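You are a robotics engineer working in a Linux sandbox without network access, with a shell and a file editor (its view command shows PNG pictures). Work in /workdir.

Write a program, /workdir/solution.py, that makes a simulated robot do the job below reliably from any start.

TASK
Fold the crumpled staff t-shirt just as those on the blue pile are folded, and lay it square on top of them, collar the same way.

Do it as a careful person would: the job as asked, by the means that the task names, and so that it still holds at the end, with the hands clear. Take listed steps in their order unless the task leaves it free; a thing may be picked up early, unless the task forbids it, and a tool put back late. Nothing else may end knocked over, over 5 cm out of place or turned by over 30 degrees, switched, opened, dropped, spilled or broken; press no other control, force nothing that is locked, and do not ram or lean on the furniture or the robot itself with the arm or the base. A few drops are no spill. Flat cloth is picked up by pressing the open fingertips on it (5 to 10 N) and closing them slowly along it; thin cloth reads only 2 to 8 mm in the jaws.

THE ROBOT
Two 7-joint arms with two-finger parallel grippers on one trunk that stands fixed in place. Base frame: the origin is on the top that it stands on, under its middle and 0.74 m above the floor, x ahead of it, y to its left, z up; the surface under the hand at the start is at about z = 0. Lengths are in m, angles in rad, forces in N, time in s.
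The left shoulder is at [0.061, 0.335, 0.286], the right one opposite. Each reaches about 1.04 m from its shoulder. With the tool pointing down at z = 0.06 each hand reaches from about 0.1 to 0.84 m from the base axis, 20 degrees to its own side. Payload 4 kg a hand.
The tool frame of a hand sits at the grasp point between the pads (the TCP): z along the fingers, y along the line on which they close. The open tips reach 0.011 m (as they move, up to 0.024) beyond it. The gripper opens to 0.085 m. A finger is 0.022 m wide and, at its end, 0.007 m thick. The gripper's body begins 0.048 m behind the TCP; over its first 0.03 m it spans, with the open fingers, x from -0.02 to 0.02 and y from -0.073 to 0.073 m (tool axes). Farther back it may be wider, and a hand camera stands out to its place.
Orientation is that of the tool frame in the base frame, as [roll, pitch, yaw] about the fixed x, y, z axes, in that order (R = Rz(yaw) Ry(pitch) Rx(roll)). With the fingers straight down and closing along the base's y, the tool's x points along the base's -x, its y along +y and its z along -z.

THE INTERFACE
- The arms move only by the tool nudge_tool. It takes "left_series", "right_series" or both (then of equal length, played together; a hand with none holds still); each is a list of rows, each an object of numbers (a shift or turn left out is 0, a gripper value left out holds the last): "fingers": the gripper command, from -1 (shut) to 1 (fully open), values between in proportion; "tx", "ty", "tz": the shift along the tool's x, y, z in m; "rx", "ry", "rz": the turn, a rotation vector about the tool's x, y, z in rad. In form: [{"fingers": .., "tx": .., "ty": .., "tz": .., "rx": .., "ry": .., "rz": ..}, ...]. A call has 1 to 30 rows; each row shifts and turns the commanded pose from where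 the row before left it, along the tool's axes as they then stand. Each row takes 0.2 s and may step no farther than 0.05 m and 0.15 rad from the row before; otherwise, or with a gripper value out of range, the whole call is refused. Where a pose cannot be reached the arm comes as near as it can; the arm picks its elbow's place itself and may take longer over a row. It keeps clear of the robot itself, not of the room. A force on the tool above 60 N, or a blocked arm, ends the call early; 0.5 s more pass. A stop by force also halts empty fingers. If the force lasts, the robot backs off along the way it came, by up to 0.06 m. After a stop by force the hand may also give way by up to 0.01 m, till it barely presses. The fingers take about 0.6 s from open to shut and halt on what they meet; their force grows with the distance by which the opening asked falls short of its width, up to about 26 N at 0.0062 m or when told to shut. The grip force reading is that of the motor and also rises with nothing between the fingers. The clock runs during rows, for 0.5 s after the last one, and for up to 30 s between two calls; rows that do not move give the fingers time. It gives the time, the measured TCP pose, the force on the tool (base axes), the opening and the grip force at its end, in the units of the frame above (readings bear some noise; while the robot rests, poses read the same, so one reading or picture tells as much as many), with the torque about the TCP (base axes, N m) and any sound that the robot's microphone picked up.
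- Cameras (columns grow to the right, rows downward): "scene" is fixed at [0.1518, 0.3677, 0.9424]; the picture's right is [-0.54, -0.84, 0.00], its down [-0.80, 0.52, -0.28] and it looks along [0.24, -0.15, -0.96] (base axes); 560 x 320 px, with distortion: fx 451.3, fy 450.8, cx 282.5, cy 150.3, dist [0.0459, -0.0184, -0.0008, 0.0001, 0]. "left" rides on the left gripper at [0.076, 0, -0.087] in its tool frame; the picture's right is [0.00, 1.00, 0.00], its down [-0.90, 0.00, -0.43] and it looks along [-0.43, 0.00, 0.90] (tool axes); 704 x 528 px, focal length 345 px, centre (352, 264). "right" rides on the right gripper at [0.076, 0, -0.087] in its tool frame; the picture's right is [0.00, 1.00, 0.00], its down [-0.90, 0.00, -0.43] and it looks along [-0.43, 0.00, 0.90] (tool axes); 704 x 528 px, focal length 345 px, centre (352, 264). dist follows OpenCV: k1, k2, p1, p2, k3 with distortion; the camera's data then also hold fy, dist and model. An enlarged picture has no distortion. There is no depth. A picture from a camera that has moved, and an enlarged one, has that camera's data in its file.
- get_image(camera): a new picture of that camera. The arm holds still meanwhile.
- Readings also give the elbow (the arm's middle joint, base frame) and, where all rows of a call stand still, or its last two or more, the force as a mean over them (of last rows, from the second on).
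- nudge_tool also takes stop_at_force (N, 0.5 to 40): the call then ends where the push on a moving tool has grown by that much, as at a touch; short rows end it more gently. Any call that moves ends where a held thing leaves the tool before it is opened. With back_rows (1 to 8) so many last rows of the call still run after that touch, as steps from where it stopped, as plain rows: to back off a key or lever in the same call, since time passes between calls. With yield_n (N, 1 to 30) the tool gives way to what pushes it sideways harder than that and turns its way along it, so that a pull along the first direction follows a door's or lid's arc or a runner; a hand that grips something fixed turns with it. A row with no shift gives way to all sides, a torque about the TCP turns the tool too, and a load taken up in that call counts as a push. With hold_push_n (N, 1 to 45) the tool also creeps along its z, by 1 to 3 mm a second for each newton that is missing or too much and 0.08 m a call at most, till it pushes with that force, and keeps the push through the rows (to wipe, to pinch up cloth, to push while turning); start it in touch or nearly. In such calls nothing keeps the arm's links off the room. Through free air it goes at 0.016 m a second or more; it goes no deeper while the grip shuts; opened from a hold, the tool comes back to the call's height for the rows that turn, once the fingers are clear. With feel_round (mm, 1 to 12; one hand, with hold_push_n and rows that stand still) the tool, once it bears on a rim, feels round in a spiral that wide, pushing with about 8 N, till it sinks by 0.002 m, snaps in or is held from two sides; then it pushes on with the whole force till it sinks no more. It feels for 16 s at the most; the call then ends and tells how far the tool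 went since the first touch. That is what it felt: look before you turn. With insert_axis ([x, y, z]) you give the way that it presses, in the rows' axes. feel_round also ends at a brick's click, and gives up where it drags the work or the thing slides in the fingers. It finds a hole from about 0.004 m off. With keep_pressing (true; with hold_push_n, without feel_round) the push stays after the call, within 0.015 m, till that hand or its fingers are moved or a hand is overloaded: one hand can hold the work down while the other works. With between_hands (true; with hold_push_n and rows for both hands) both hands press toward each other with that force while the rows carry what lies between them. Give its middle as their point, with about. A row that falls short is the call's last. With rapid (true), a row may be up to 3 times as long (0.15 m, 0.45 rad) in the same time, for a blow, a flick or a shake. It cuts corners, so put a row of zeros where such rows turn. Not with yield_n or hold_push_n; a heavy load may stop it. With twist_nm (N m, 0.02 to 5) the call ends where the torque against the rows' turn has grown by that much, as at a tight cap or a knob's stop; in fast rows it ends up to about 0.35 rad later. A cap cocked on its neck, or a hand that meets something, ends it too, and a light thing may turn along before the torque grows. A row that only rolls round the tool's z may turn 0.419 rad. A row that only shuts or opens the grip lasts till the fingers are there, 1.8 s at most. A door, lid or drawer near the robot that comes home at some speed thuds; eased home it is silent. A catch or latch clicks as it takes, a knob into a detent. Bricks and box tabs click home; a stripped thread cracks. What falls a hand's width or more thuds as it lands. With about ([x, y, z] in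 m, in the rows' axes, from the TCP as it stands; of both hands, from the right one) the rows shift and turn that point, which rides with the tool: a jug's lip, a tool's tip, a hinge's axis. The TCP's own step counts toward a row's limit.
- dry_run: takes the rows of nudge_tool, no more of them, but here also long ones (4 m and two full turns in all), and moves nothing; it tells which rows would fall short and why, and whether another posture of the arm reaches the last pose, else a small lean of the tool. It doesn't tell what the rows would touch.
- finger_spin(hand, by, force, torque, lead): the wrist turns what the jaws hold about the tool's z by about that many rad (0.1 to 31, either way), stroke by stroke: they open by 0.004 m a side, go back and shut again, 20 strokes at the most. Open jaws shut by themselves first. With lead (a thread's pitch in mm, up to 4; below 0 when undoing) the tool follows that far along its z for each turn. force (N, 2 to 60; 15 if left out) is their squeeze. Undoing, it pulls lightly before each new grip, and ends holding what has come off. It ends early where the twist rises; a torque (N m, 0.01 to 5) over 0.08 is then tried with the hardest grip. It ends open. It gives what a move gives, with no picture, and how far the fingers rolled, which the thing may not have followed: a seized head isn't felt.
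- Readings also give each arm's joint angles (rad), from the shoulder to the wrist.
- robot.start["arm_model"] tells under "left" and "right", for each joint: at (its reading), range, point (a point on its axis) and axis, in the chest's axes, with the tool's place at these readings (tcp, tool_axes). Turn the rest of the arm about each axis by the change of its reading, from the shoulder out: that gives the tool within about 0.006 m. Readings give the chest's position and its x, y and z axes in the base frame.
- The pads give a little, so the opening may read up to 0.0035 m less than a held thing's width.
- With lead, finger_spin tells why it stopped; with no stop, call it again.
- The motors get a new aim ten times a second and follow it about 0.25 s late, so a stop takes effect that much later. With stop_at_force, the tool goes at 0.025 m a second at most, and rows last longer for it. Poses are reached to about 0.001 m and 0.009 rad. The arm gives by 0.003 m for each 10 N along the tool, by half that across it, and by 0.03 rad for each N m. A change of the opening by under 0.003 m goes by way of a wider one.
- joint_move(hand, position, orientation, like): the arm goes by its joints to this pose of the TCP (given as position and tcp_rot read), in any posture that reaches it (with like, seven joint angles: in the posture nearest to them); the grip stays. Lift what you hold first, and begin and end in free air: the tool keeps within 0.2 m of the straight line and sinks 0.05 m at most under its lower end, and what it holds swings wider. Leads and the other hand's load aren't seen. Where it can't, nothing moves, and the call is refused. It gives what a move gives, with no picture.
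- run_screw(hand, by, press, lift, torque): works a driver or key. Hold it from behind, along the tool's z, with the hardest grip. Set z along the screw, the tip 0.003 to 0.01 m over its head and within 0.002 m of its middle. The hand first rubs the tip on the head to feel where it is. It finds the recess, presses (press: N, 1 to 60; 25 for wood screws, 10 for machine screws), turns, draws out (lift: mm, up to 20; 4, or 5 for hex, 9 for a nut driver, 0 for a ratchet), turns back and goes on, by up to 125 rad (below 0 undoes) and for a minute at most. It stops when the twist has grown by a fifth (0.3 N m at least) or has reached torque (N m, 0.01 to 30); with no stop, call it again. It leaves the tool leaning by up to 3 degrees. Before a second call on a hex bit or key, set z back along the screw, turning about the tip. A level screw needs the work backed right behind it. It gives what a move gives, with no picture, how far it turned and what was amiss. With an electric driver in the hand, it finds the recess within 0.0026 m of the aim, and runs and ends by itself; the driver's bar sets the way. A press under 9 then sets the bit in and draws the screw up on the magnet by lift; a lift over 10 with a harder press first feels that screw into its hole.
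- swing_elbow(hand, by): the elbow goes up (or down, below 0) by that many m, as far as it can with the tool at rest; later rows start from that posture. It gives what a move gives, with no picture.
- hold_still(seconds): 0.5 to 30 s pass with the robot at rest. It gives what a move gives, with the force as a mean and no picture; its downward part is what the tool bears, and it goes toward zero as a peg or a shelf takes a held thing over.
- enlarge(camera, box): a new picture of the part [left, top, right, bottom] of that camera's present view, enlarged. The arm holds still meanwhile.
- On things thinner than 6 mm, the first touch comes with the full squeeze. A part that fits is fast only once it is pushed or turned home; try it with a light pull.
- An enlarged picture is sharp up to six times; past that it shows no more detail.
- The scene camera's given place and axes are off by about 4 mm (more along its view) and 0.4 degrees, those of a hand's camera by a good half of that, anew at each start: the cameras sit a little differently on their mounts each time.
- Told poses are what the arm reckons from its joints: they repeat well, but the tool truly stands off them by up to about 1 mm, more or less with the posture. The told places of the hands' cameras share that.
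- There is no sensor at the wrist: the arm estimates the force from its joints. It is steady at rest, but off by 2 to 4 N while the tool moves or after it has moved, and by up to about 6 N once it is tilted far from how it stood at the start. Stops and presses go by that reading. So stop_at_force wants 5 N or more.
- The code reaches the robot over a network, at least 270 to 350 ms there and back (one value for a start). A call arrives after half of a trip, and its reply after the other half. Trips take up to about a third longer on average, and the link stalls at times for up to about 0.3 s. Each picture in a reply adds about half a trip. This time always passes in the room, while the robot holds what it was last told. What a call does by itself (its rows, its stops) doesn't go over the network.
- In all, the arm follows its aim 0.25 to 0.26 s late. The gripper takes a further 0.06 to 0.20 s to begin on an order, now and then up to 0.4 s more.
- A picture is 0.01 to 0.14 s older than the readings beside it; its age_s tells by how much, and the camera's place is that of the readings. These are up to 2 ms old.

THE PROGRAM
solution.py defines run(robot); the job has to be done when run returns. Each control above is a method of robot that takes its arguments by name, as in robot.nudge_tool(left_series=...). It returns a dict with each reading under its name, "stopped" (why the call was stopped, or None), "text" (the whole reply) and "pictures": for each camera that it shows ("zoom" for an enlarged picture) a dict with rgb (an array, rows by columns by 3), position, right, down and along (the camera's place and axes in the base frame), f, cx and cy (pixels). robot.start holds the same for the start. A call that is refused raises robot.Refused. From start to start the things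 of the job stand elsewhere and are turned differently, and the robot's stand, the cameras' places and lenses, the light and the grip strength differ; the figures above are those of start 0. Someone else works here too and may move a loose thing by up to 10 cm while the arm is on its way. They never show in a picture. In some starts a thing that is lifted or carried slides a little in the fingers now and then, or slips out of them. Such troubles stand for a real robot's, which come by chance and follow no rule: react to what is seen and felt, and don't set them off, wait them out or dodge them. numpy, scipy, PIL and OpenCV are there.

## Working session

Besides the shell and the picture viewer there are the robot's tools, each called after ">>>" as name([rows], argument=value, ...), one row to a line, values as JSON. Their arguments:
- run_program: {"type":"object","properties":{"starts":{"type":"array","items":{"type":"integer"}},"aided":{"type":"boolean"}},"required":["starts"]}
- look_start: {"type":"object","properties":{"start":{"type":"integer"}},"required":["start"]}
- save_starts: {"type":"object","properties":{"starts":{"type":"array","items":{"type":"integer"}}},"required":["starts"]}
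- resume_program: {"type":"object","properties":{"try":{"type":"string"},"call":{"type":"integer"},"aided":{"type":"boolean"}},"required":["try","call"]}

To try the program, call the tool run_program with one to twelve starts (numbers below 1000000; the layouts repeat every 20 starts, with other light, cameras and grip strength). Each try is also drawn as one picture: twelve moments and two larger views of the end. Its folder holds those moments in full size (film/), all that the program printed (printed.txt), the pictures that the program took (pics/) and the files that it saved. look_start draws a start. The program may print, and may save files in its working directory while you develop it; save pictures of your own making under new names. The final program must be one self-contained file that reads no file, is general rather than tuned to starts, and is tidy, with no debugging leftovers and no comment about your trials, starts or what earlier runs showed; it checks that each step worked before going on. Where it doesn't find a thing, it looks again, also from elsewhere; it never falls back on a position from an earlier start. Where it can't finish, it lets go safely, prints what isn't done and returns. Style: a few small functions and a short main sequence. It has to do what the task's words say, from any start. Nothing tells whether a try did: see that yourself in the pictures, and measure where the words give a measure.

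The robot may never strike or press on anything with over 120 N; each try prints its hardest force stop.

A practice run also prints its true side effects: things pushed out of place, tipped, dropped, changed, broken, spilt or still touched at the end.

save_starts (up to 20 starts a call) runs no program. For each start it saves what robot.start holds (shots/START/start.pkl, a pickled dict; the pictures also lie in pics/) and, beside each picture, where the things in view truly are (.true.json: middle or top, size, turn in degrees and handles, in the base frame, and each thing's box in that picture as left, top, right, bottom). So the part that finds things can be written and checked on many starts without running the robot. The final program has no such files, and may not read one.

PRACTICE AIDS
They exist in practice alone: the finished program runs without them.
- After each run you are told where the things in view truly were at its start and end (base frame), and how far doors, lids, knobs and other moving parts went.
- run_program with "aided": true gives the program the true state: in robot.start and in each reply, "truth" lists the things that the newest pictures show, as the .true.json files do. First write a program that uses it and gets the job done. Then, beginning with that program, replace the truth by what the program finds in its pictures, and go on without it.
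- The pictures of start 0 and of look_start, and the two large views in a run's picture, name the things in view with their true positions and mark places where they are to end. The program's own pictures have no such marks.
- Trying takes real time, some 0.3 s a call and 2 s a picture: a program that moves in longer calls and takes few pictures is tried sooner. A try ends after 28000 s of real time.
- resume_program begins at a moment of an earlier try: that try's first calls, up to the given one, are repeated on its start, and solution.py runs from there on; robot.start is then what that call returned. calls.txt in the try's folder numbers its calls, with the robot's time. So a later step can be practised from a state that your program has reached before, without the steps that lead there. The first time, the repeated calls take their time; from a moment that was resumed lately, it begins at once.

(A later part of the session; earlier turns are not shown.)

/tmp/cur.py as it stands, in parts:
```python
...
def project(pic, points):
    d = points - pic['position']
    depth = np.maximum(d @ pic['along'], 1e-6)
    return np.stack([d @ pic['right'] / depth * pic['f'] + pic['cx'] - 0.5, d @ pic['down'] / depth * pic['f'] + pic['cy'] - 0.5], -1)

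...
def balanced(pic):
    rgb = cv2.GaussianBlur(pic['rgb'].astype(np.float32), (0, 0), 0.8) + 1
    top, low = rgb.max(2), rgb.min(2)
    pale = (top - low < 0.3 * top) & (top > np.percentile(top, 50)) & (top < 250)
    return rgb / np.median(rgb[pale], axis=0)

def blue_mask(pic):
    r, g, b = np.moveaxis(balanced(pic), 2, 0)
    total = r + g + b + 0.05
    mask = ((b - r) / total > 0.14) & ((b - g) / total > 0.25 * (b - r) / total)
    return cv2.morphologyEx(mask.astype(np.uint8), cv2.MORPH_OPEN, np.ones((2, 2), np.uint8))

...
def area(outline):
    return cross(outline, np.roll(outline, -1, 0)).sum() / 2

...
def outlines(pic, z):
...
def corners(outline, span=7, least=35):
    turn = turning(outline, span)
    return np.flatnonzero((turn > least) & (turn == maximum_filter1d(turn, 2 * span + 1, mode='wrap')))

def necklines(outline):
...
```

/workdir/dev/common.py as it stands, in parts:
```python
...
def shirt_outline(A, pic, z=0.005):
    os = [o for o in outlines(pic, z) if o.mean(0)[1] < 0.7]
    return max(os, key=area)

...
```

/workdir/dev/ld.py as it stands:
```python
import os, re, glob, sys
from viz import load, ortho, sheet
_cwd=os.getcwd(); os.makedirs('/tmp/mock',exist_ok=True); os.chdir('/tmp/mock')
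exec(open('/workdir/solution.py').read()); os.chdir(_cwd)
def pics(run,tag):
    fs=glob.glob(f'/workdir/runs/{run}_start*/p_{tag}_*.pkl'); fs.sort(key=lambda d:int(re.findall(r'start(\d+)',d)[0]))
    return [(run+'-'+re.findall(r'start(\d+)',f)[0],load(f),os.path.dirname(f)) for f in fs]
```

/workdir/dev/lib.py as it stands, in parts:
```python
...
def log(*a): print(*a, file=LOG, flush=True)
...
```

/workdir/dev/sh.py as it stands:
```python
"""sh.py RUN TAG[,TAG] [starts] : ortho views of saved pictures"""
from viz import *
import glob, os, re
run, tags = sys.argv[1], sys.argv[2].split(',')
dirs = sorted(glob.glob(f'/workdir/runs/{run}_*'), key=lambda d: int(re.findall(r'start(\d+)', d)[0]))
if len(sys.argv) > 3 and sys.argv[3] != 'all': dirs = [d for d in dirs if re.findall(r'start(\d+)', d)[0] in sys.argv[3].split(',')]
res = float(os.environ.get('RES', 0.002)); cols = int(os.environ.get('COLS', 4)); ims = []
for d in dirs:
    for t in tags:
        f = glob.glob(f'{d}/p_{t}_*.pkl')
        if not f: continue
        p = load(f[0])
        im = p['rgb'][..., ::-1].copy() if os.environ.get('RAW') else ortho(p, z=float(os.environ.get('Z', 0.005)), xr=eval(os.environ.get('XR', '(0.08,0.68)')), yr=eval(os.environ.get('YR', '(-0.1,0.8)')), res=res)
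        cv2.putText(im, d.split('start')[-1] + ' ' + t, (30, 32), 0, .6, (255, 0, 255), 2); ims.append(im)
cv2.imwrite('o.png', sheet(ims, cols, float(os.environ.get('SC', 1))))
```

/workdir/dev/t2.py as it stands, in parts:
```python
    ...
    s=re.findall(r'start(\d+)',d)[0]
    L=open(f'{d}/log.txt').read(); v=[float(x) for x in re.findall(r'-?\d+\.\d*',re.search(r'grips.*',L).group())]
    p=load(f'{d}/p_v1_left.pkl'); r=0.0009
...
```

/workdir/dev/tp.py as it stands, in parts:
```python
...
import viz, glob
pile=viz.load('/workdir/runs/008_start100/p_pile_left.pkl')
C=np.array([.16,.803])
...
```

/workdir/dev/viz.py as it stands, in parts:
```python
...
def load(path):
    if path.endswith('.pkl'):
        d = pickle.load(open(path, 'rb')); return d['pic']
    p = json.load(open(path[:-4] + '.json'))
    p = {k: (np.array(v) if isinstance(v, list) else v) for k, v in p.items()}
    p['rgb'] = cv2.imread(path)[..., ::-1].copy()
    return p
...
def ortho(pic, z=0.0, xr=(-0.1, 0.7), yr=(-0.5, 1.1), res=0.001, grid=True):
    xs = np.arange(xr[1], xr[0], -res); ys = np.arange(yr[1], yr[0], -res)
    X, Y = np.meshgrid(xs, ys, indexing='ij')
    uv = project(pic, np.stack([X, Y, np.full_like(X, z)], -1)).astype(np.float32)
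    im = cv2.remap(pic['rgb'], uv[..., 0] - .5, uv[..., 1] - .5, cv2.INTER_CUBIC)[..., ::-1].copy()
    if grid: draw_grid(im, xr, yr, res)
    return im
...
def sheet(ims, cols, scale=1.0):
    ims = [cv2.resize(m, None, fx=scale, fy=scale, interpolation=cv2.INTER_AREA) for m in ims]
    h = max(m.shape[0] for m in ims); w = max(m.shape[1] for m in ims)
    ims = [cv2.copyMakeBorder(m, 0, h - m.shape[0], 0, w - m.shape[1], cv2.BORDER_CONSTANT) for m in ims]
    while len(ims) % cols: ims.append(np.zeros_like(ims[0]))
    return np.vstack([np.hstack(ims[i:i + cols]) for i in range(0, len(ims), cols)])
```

View /workdir/dev/o.png

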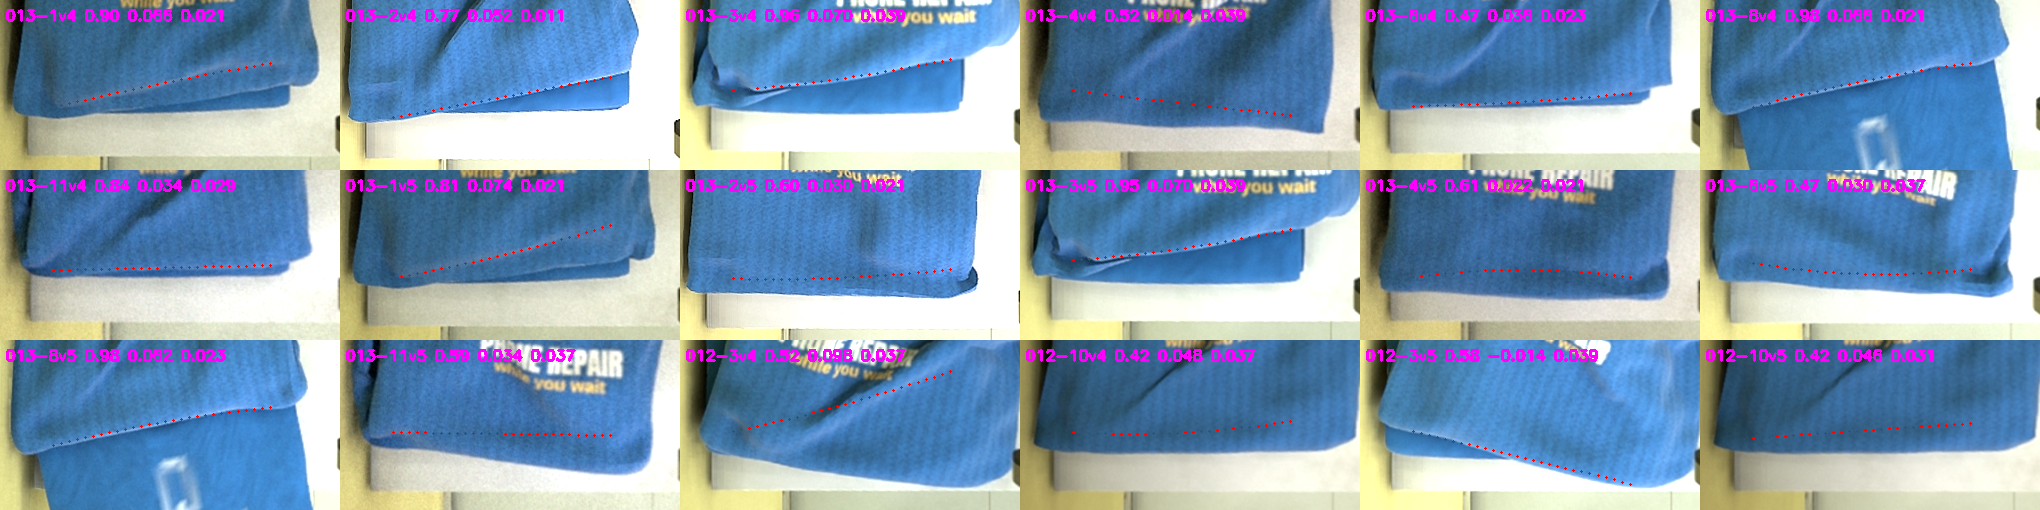

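```bash
cd /workdir/dev; cat > t.py <<'E'
from ld import *
from scipy.ndimage import gaussian_filter, map_coordinates
def sample(pic, image, points, z):
    uv = project(pic, np.dstack([points, np.full(points.shape[:2], z)])).astype(np.float32)
    return cv2.remap(image.astype(np.float32), uv[..., 0], uv[..., 1], cv2.INTER_LINEAR)
xs, ys = np.arange(-0.04, 0.13, 0.001), np.arange(0.685, 0.83, 0.001)
grid = np.stack(np.meshgrid(xs, ys, indexing='ij'), -1)
def radon(pic, z):
    light = np.log(sample(pic, pic['rgb'][...,1:].sum(2), grid, z) + 10)
    blue = sample(pic, blue_mask(pic), grid, z) > 0.5
    depth = np.cumsum(blue, 0)
    step = gaussian_filter(light, (0.8, 2), order=(1, 0))
    step = np.where(depth > 4, step, 0)
    step = step - median_filter(step,(15,1))
    step = np.clip(step,-.01,.02)
    t = np.linspace(0, 1, len(ys))
    a, b = np.meshgrid(np.arange(0, 150), np.arange(-45,16), indexing='ij')
    rows = a[..., None] + b[..., None] * t
    s = map_coordinates(step,[rows,np.broadcast_to(np.arange(len(ys)),rows.shape)],order=1).mean(-1)
    k = np.unravel_index(s.argmax(), s.shape)
    return xs[0]+rows[k]*.001, s[k], step, xs[np.argmax(depth>0,0)]
from scipy.ndimage import median_filter
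ims=[]
for run,tag in (('013','v4'),('013','v5'),('012','v4'),('012','v5')):
  for n,p,d in pics(run,tag):
    im=ortho(p,z=0.05,xr=(-0.04,0.13),yr=(0.62,0.96),res=0.001,grid=False); im=np.clip(im*1.5,0,255).astype(np.uint8)
    x,s,sc,out=radon(p,0.05); a=im.copy(); o0=radon(load(d+'/p_pile_left.pkl'),0.05)[3]
    for u,v in zip(x[::8],ys[::8]): cv2.circle(a,(int((.96-v)*1000),int((.13-u)*1000)),1,(0,0,255),-1)
    b=np.zeros_like(a); b[:sc.shape[0],130:130+sc.shape[1]]=np.clip(128+sc[::-1,::-1,None]*6000,0,255)[:170]
    cv2.putText(a,f'{n}{tag} {s*1000:.1f} {x[0]:.3f} d{np.median((out-o0)[:40]):.3f}',(5,20),0,.5,(255,0,255),2); ims.append(np.vstack([a,b]))
cv2.imwrite('o.png',sheet(ims,6,1))
E
python3 t.py
```

```text
(no output)
```

View /workdir/dev/o.png

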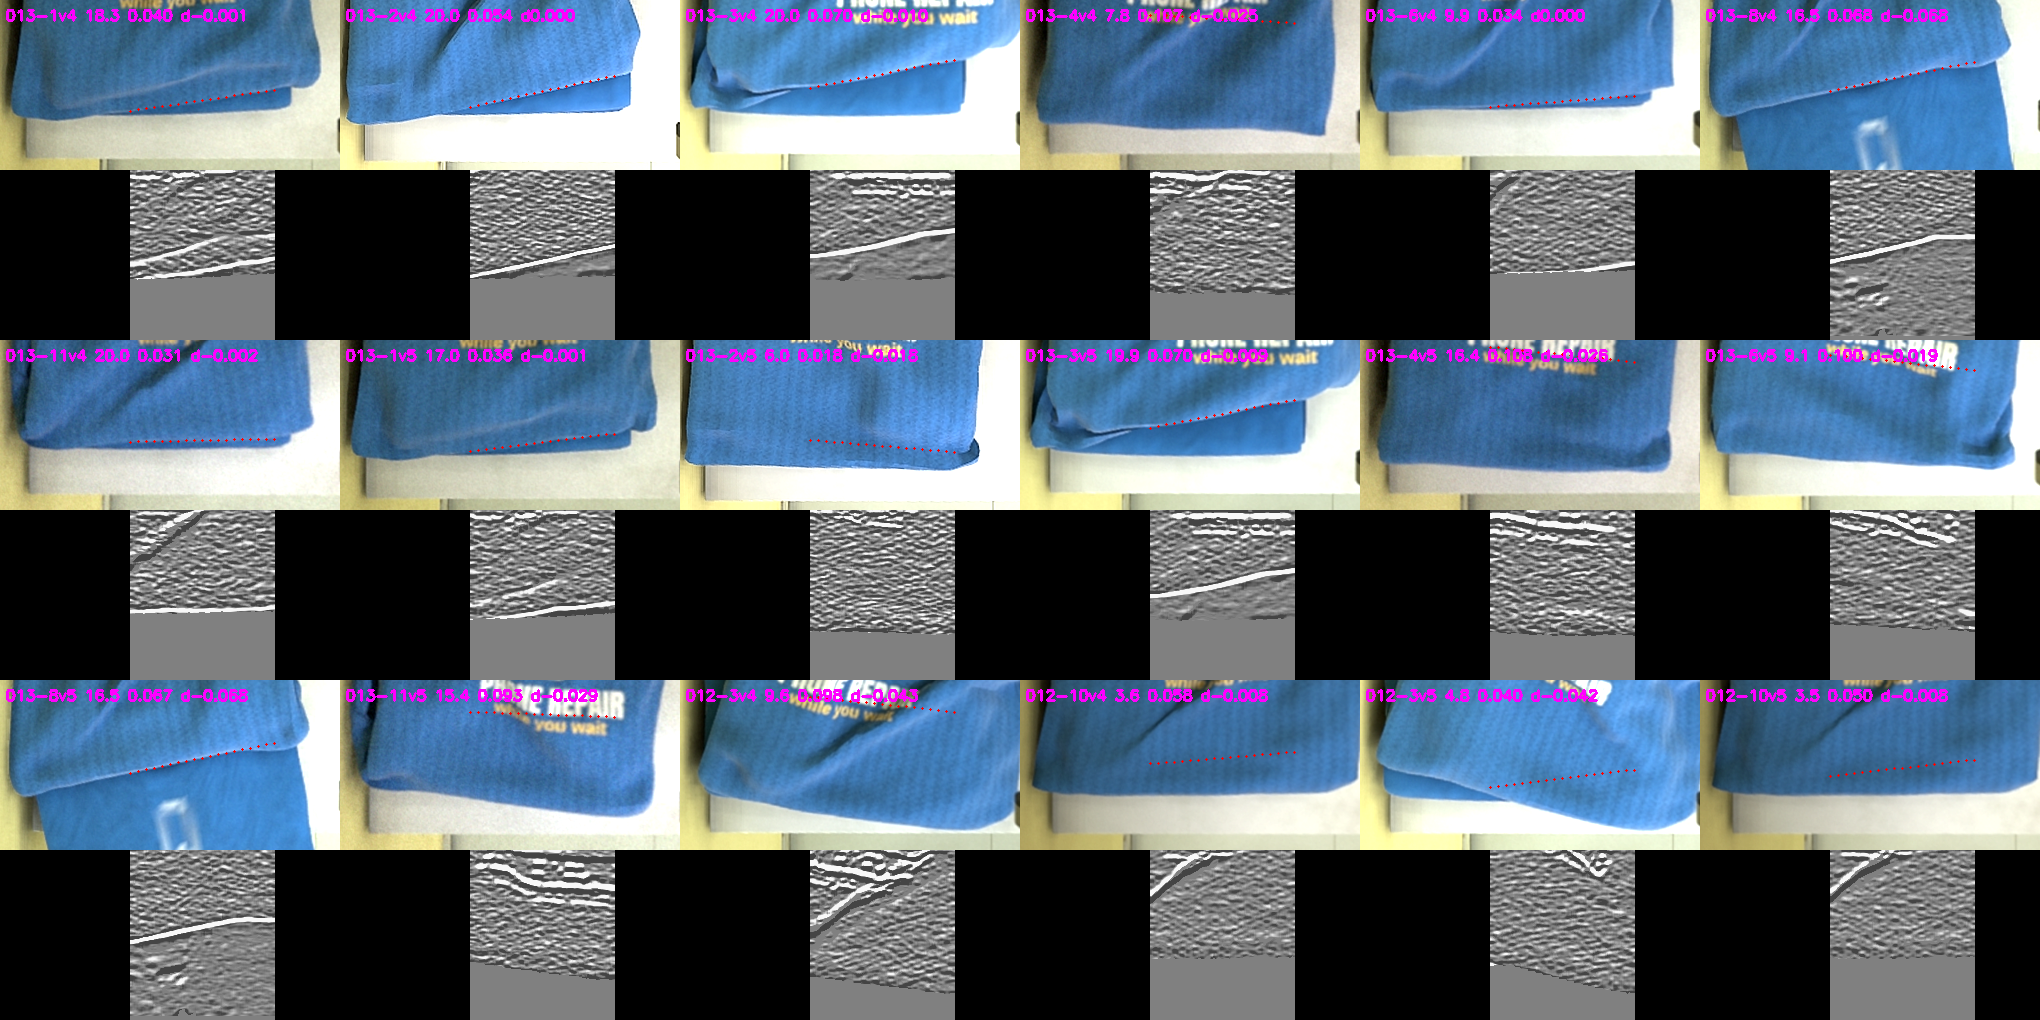

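```bash
cd /workdir/dev; cat > t.py <<'E'
from ld import *
from scipy.ndimage import gaussian_filter, map_coordinates, minimum_filter
def sample(pic, image, points, z):
    uv = project(pic, np.dstack([points, np.full(points.shape[:2], z)])).astype(np.float32)
    return cv2.remap(image.astype(np.float32), uv[..., 0], uv[..., 1], cv2.INTER_LINEAR)
xs, ys = np.arange(0.0, 0.38, 0.002), np.arange(0.64, 0.95, 0.002)
grid = np.stack(np.meshgrid(xs, ys, indexing='ij'), -1)
def ridge(pic, z):
    r, g, b = np.moveaxis(balanced(pic), 2, 0)
    blue = blue_mask(pic)
    plain = (blue > 0) & (r / b < np.median((r / b)[blue > 0]) + 0.1)
    w = sample(pic, minimum_filter(plain, 7), grid, z) > 0.99
    light = np.log(sample(pic, b, grid, z) + 0.02)
    sm = lambda s: gaussian_filter(light * w, s) / (gaussian_filter(w * 1.0, s) + 1e-4)
    return (sm(2) - sm(10)) * w
ims=[]
for run,tag in (('013','v4'),('013','v5'),('012','v4'),('012','v5')):
  for n,p,d in pics(run,tag):
    e=ridge(p,0.06); a=cv2.resize(cv2.cvtColor(np.clip(128+e[::-1,::-1]*600,0,255).astype(np.uint8),cv2.COLOR_GRAY2BGR),None,fx=2,fy=2)
    c=e[25:135,35:130]
    cv2.rectangle(a,(2*(len(ys)-130),2*(len(xs)-135)),(2*(len(ys)-35),2*(len(xs)-25)),(0,255,255),1)
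    cv2.putText(a,f'{n}{tag} {c.std()*100:.1f} {np.percentile(abs(c),98)*100:.1f}',(5,20),0,.6,(255,0,255),2); ims.append(a)
cv2.imwrite('o.png',sheet(ims,6,1))
E
python3 t.py
```

```text
(no output)
```

View /workdir/dev/o.png

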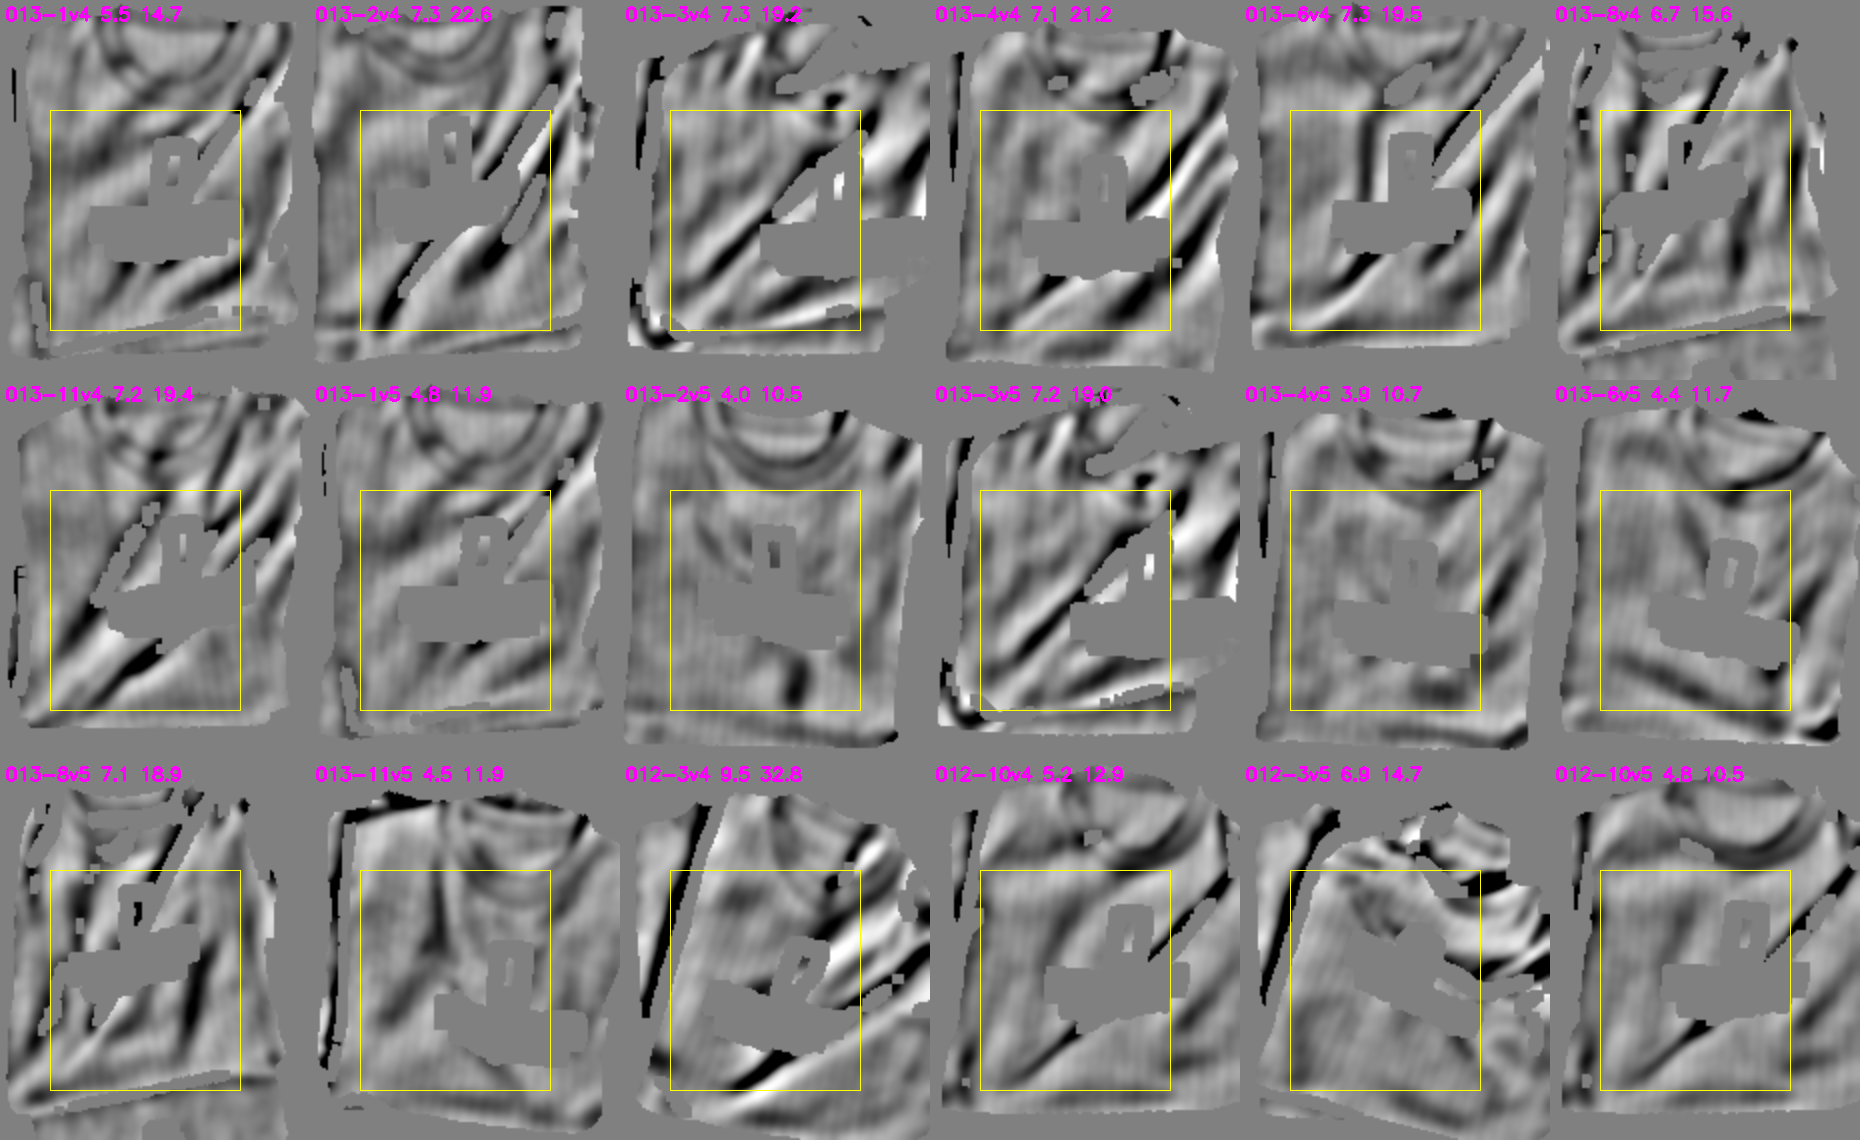

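```bash
cd /workdir/dev; cat > t.py <<'E'
from ld import *
ims=[]
for s in (0,3,7,9,13,17):
    st=pickle.load(open(f'/workdir/shots/{s}/start.pkl','rb'))
    ims.append(st['pictures']['scene']['rgb'][...,::-1].copy())
    print(s, st['pictures']['scene']['position'], st['pictures']['scene']['along'], [ (o.mean(0).round(2),round(area(o),3)) for o in outlines(st['pictures']['scene'],0.03)])
for run,tag in (('014','pile'),('014','v0'),('014','v2')):
    ims.append(cv2.resize(pics(run,tag)[0][1]['rgb'][...,::-1],(560,420)))
cv2.imwrite('o.png',sheet(ims,3,1))
E
python3 t.py; cat /workdir/shots/0/pics/000_scene.true.json | head -c 2500
```

```text
0 [0.1518 0.3677 0.9424] [ 0.2358 -0.1532 -0.9597] [(array([0.32, 0.71]), np.float64(0.006)), (array([0.31, 0.45]), np.float64(0.062))]
3 [0.3706 0.1664 0.9428] [-0.1744  0.3566 -0.9178] [(array([0.29, 0.49]), np.float64(0.084)), (array([0.21, 0.76]), np.float64(0.057))]
7 [0.3759 0.2426 0.9585] [-0.156   0.2722 -0.9495] [(array([0.26, 0.49]), np.float64(0.084)), (array([0.27, 0.74]), np.float64(0.033))]
9 [0.4934 0.3627 0.9753] [-0.291  -0.1507 -0.9448] [(array([0.19, 0.73]), np.float64(0.035)), (array([0.28, 0.46]), np.float64(0.068))]
13 [0.0409 0.0732 0.8907] [ 0.3983  0.2544 -0.8813] [(array([0.07, 0.74]), np.float64(0.013)), (array([0.34, 0.44]), np.float64(0.067))]
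17 [0.2395 0.026  0.9063] [ 0.0736  0.4948 -0.8659] [(array([0.3 , 0.48]), np.float64(0.078)), (array([0.27, 0.76]), np.float64(0.027))]
{"time_s": 0.0, "things": [{"name": "crumpled staff t-shirt", "centre": [0.281, 0.432, 0.022], "corners": [[0.589, 0.44, 0.007], [0.573, 0.513, 0.002], [0.036, 0.518, 0.008], [0.188, 0.325, 0.015]], "top_z": 0.081, "own_corners": [[0.177, 0.532, 0.002], [0.161, 0.4, 0.001], [0.17, 0.547, 0.025], [0.369, 0.436, 0.027]], "lies_open": 0.27, "neck": [0.492, 0.52, 0.002], "box": [125, 148, 285, 323]}]}
```

View /workdir/dev/o.png

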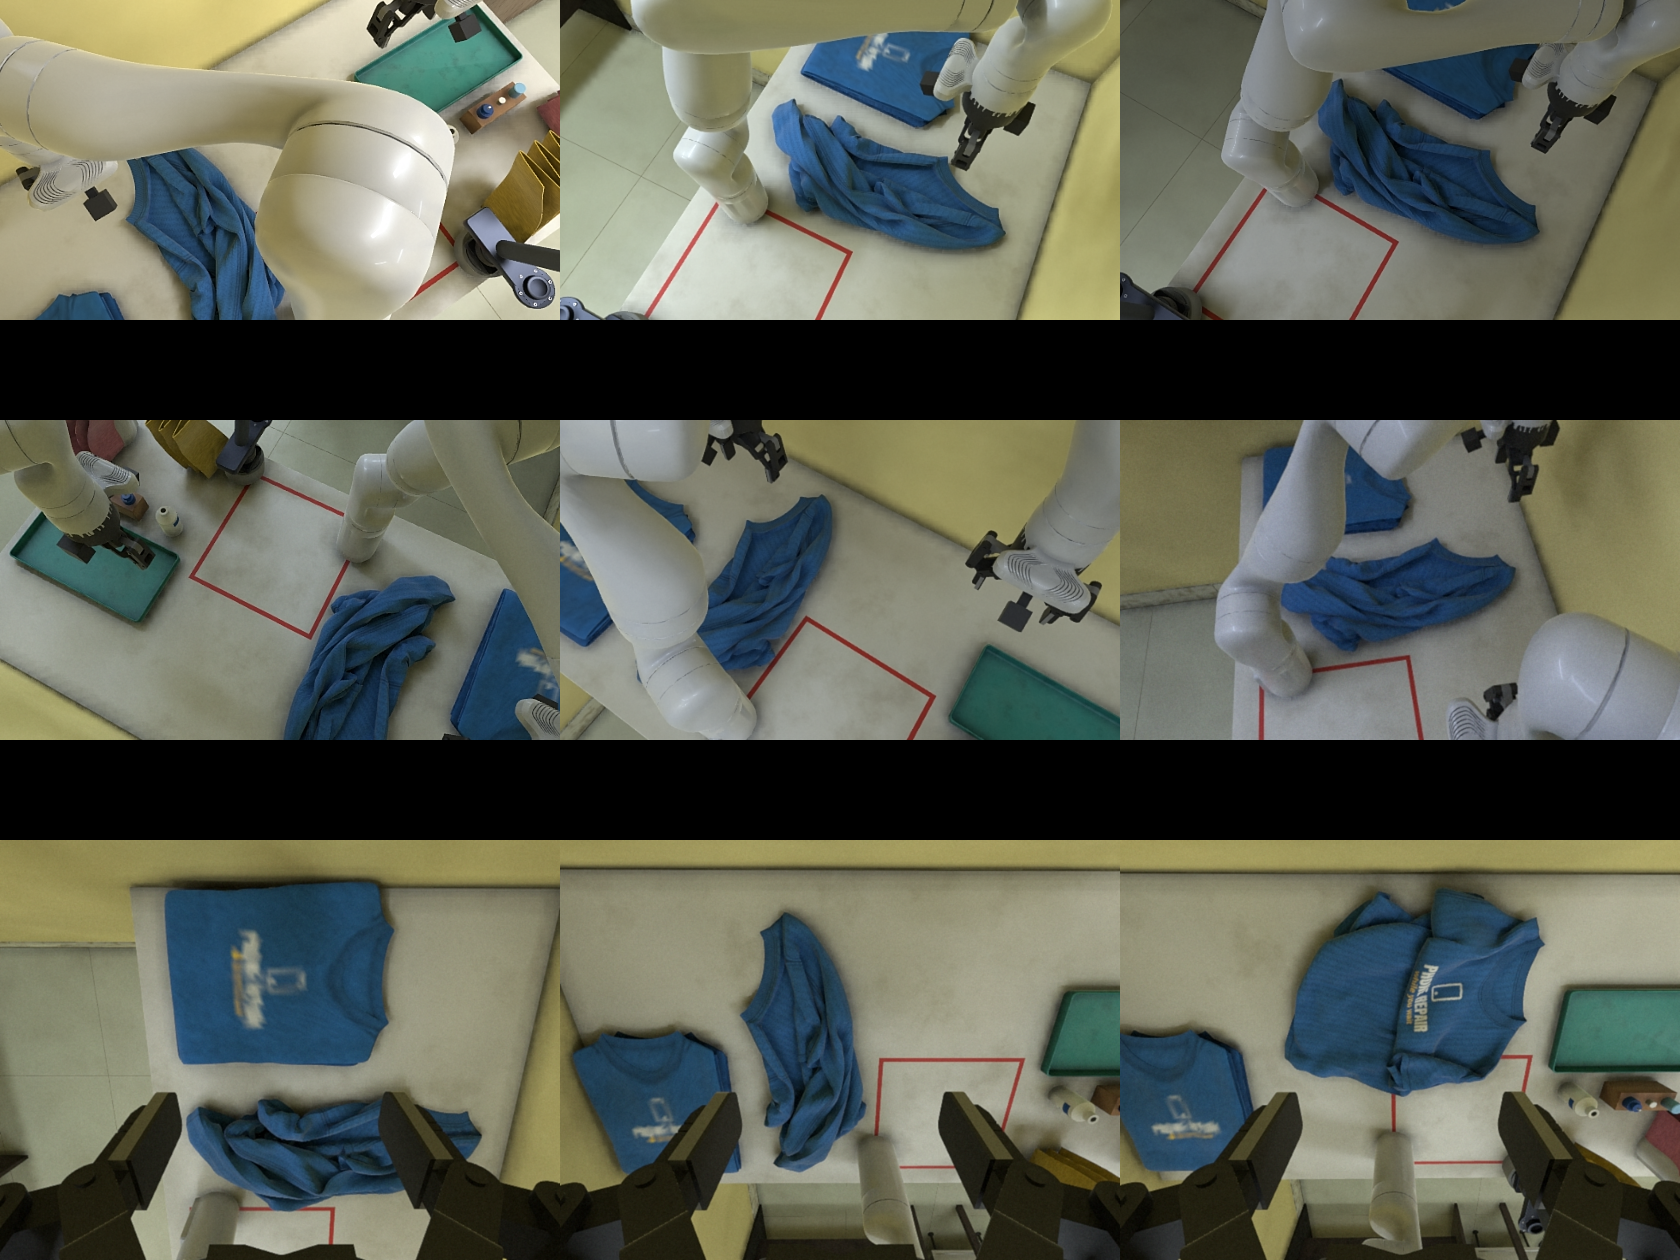

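```bash
cd /workdir/dev; cat > t.py <<'E'
from ld import *
ims=[]
for n,p,d in pics('014','v2'):
    r=0.0009; xr=(0.17,0.64); yr=(-0.03,0.27)
    im=np.clip(ortho(p,z=0.012,xr=xr,yr=yr,res=r,grid=False)*1.6,0,255).astype(np.uint8)
    f=lambda q:(int((yr[1]-q[1])/r),int((xr[1]-q[0])/r))
    L=open(d+'/log.txt').read(); m=re.search(r'\[laid\].*\n.*?\[(.*?)\].*\n.*?\[(.*?)\]',L); l,rr=[np.array(eval(g)) for g in m.groups()]
    cv2.circle(im,f(l),4,(0,255,0),-1); cv2.circle(im,f(rr),4,(0,0,255),-1)
    o=shirt_outline(None,p)
    for k in corners(o,7,25): cv2.circle(im,f(o[k]),4,(0,255,255),1)
    c,i,j,*_=necklines(o)[0]; cv2.line(im,f(o[i]),f(o[j]),(255,255,255),1)
    cv2.putText(im,f'{n} {c:.0f}',(5,20),0,.6,(255,0,255),2); ims.append(im); print(n,L.split('\n')[0],l,rr,o[i].round(3),o[j].round(3))
cv2.imwrite('o.png',sheet(ims,6,1))
E
python3 t.py
```

```text
014-1 {} [0.267  0.1476 0.0403] [0.5533 0.0661 0.0499] [0.386 0.057] [0.536 0.049]
014-2 {'ur': 0.05, 'dr2': 0.018} [0.2646 0.1538 0.0399] [0.5724 0.0659 0.0503] [0.376 0.045] [0.542 0.052]
014-3 {} [0.2674 0.1464 0.0408] [0.559  0.0698 0.0484] [0.396 0.052] [0.54  0.043]
014-4 {'ur': 0.05, 'dr2': 0.018} [0.2618 0.1555 0.0393] [0.572  0.0651 0.0499] [0.386 0.044] [0.52  0.009]
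014-5 {} [0.2707 0.1503 0.0381] [0.5534 0.0658 0.0495] [0.585 0.254] [0.63  0.372]
014-6 {'ur': 0.05, 'dr2': 0.018} [0.2699 0.1544 0.0389] [0.5738 0.0681 0.0475] [0.384 0.047] [0.511 0.012]
014-7 {} [0.267  0.1474 0.0406] [0.5537 0.0637 0.0499] [0.388 0.066] [0.519 0.033]
014-8 {'ur': 0.05, 'dr2': 0.018} [0.2706 0.152  0.0402] [0.5703 0.0675 0.0492] [0.369 0.039] [0.545 0.031]
014-9 {'slack': 0.04} [0.2901 0.143  0.038 ] [0.5555 0.0654 0.0499] [0.198 0.3  ] [0.281 0.137]
014-10 {'ur': 0.05, 'dr2': 0.018, 'slack': 0.04} [0.295  0.1441 0.0394] [0.5751 0.0644 0.0496] [0.222 0.309] [0.279 0.143]
014-11 {'slack': 0.04} [0.2911 0.1428 0.0376] [0.5565 0.0646 0.0507] [0.401 0.054] [0.54  0.033]
014-12 {'ur': 0.05, 'dr2': 0.018, 'slack': 0.04} [0.2924 0.1478 0.0392] [0.5703 0.066  0.0507] [0.398 0.048] [0.519 0.013]
```

View /workdir/dev/o.png

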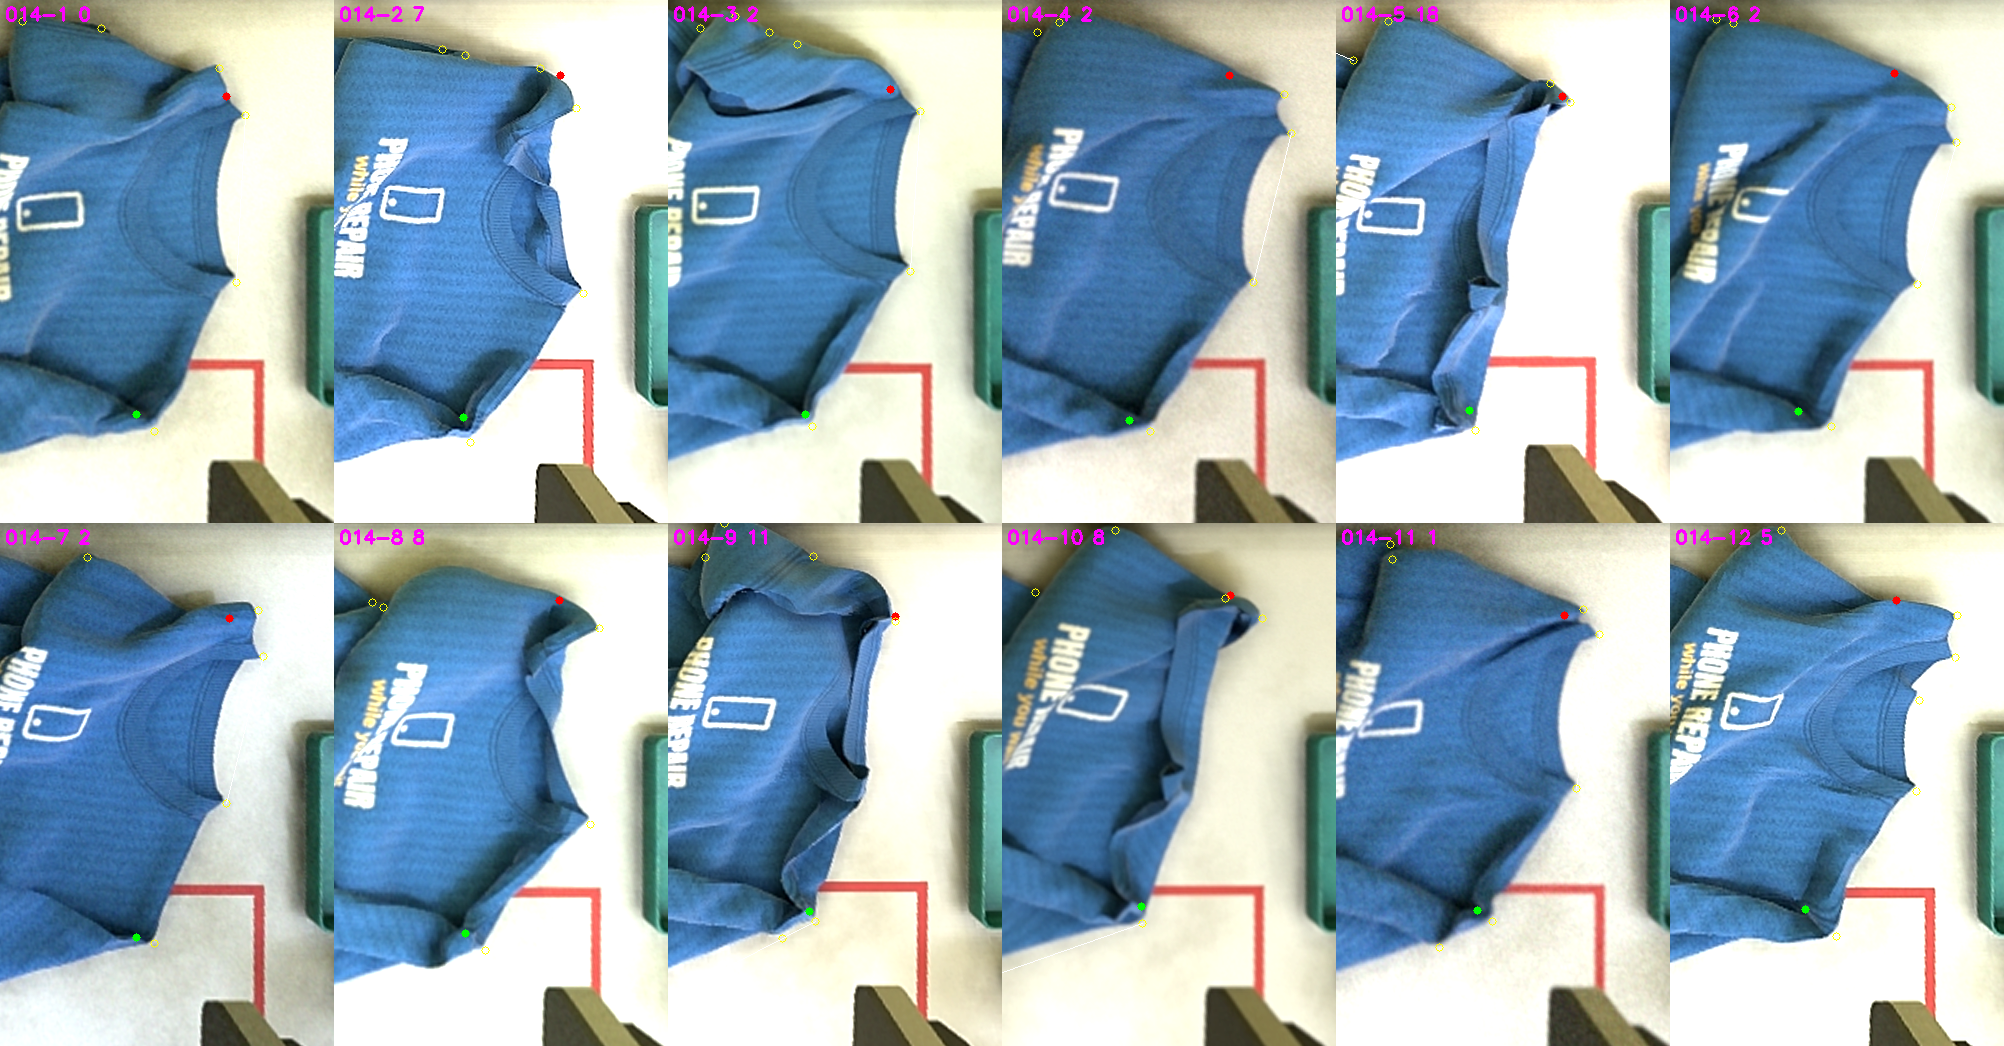

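```bash
cd /workdir/dev; grep -h -E "stopped|^    !" ../runs/01[0-4]_start*/log.txt | sed 's/[0-9.]\+/N/g' | sort | uniq -c | sort -rn | head -20; python3 - <<'E'
import pickle
for s in (0,20,40,60):
    st=pickle.load(open(f'/workdir/shots/{s}/start.pkl','rb')); print(s, st['left_position'], st['right_position'])
E
ls ../runs/014_start1/pics; cat ../runs/014_start1/pics/*left.json | head -30; head -20 ../runs/014_start1/calls.txt
```

```text
      2 stopped stopped in row N (right hand): the held thing left the tool; the commanded pose is now the measured one
      2 stopped stopped in row N (left hand): the held thing left the tool; the commanded pose is now the measured one
      2     ! stopped in row N (right hand): the held thing left the tool; the commanded pose is now the measured one
      2     ! stopped in row N (left hand): the held thing left the tool; the commanded pose is now the measured one
0 [0.423, 0.4923, 0.3254] [0.376, 0.0016, 0.325]
20 [0.3978, 0.5116, 0.3269] [0.3713, 0.0615, 0.2629]
40 [0.4262, 0.6094, 0.2605] [0.3743, 0.0377, 0.3065]
60 [0.4159, 0.6272, 0.3031] [0.3763, 0.0114, 0.3198]
000_left.json
000_left.png
000_right.json
000_right.png
000_scene.json
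000_scene.png
003_left.json
003_left.png
007_left.json
007_left.png
015_left.json
015_left.png
027_left.json
027_left.png
{"position": [0.3331, 0.4749, 0.4365], "right": [0.0011, 1.0, -0.0005], "down": [0.9024, -0.0008, 0.4309], "along": [0.4309, -0.0009, -0.9024], "f": 344.8, "cx": 352.0, "cy": 264.0, "age_s": 0.022}{"position": [0.1894, 0.8011, 0.4897], "right": [1.0, 0.0025, 0.0001], "down": [0.0024, -0.9713, 0.2381], "along": [0.0008, -0.2381, -0.9713], "f": 344.8, "cx": 352.0, "cy": 264.0, "age_s": 0.05}{"position": [0.5499, 0.4205, 0.5302], "right": [0.0014, -1.0, 0.0015], "down": [-0.9233, -0.0007, 0.3842], "along": [-0.3842, -0.0019, -0.9233], "f": 344.8, "cx": 352.0, "cy": 264.0, "age_s": 0.027}{"position": [0.5497, 0.3185, 0.5514], "right": [0.0036, -1.0, -0.0004], "down": [-0.9231, -0.0035, 0.3846], "along": [-0.3846, -0.001, -0.9231], "f": 344.8, "cx": 352.0, "cy": 264.0, "age_s": 0.044}{"position": [0.5507, 0.3205, 0.5484], "right": [-0.0008, -1.0, 0.0068], "down": [-0.9242, 0.0032, 0.382], "along": [-0.3821, -0.006, -0.9241], "f": 344.8, "cx": 352.0, "cy": 264.0, "age_s": 0.048}1 5.7 s nudge_tool
2 6.0 s get_image
3 8.7 s joint_move
4 12.2 s joint_move
5 12.6 s get_image
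6 15.9 s nudge_tool
7 24.1 s nudge_tool
8 28.1 s nudge_tool
9 29.6 s nudge_tool
10 33.1 s nudge_tool
11 33.5 s get_image
12 36.9 s nudge_tool
13 44.6 s nudge_tool
14 50.6 s nudge_tool
15 58.1 s nudge_tool
16 61.4 s nudge_tool
17 65.5 s nudge_tool
18 65.8 s get_image
```

```bash
cd /workdir/dev; XR="(0.15,0.66)" YR="(-0.03,0.72)" RES=0.0016 COLS=4 python3 sh.py 014 v2 2,4,6,8,10,12,5,9
```

```text
(no output)
```

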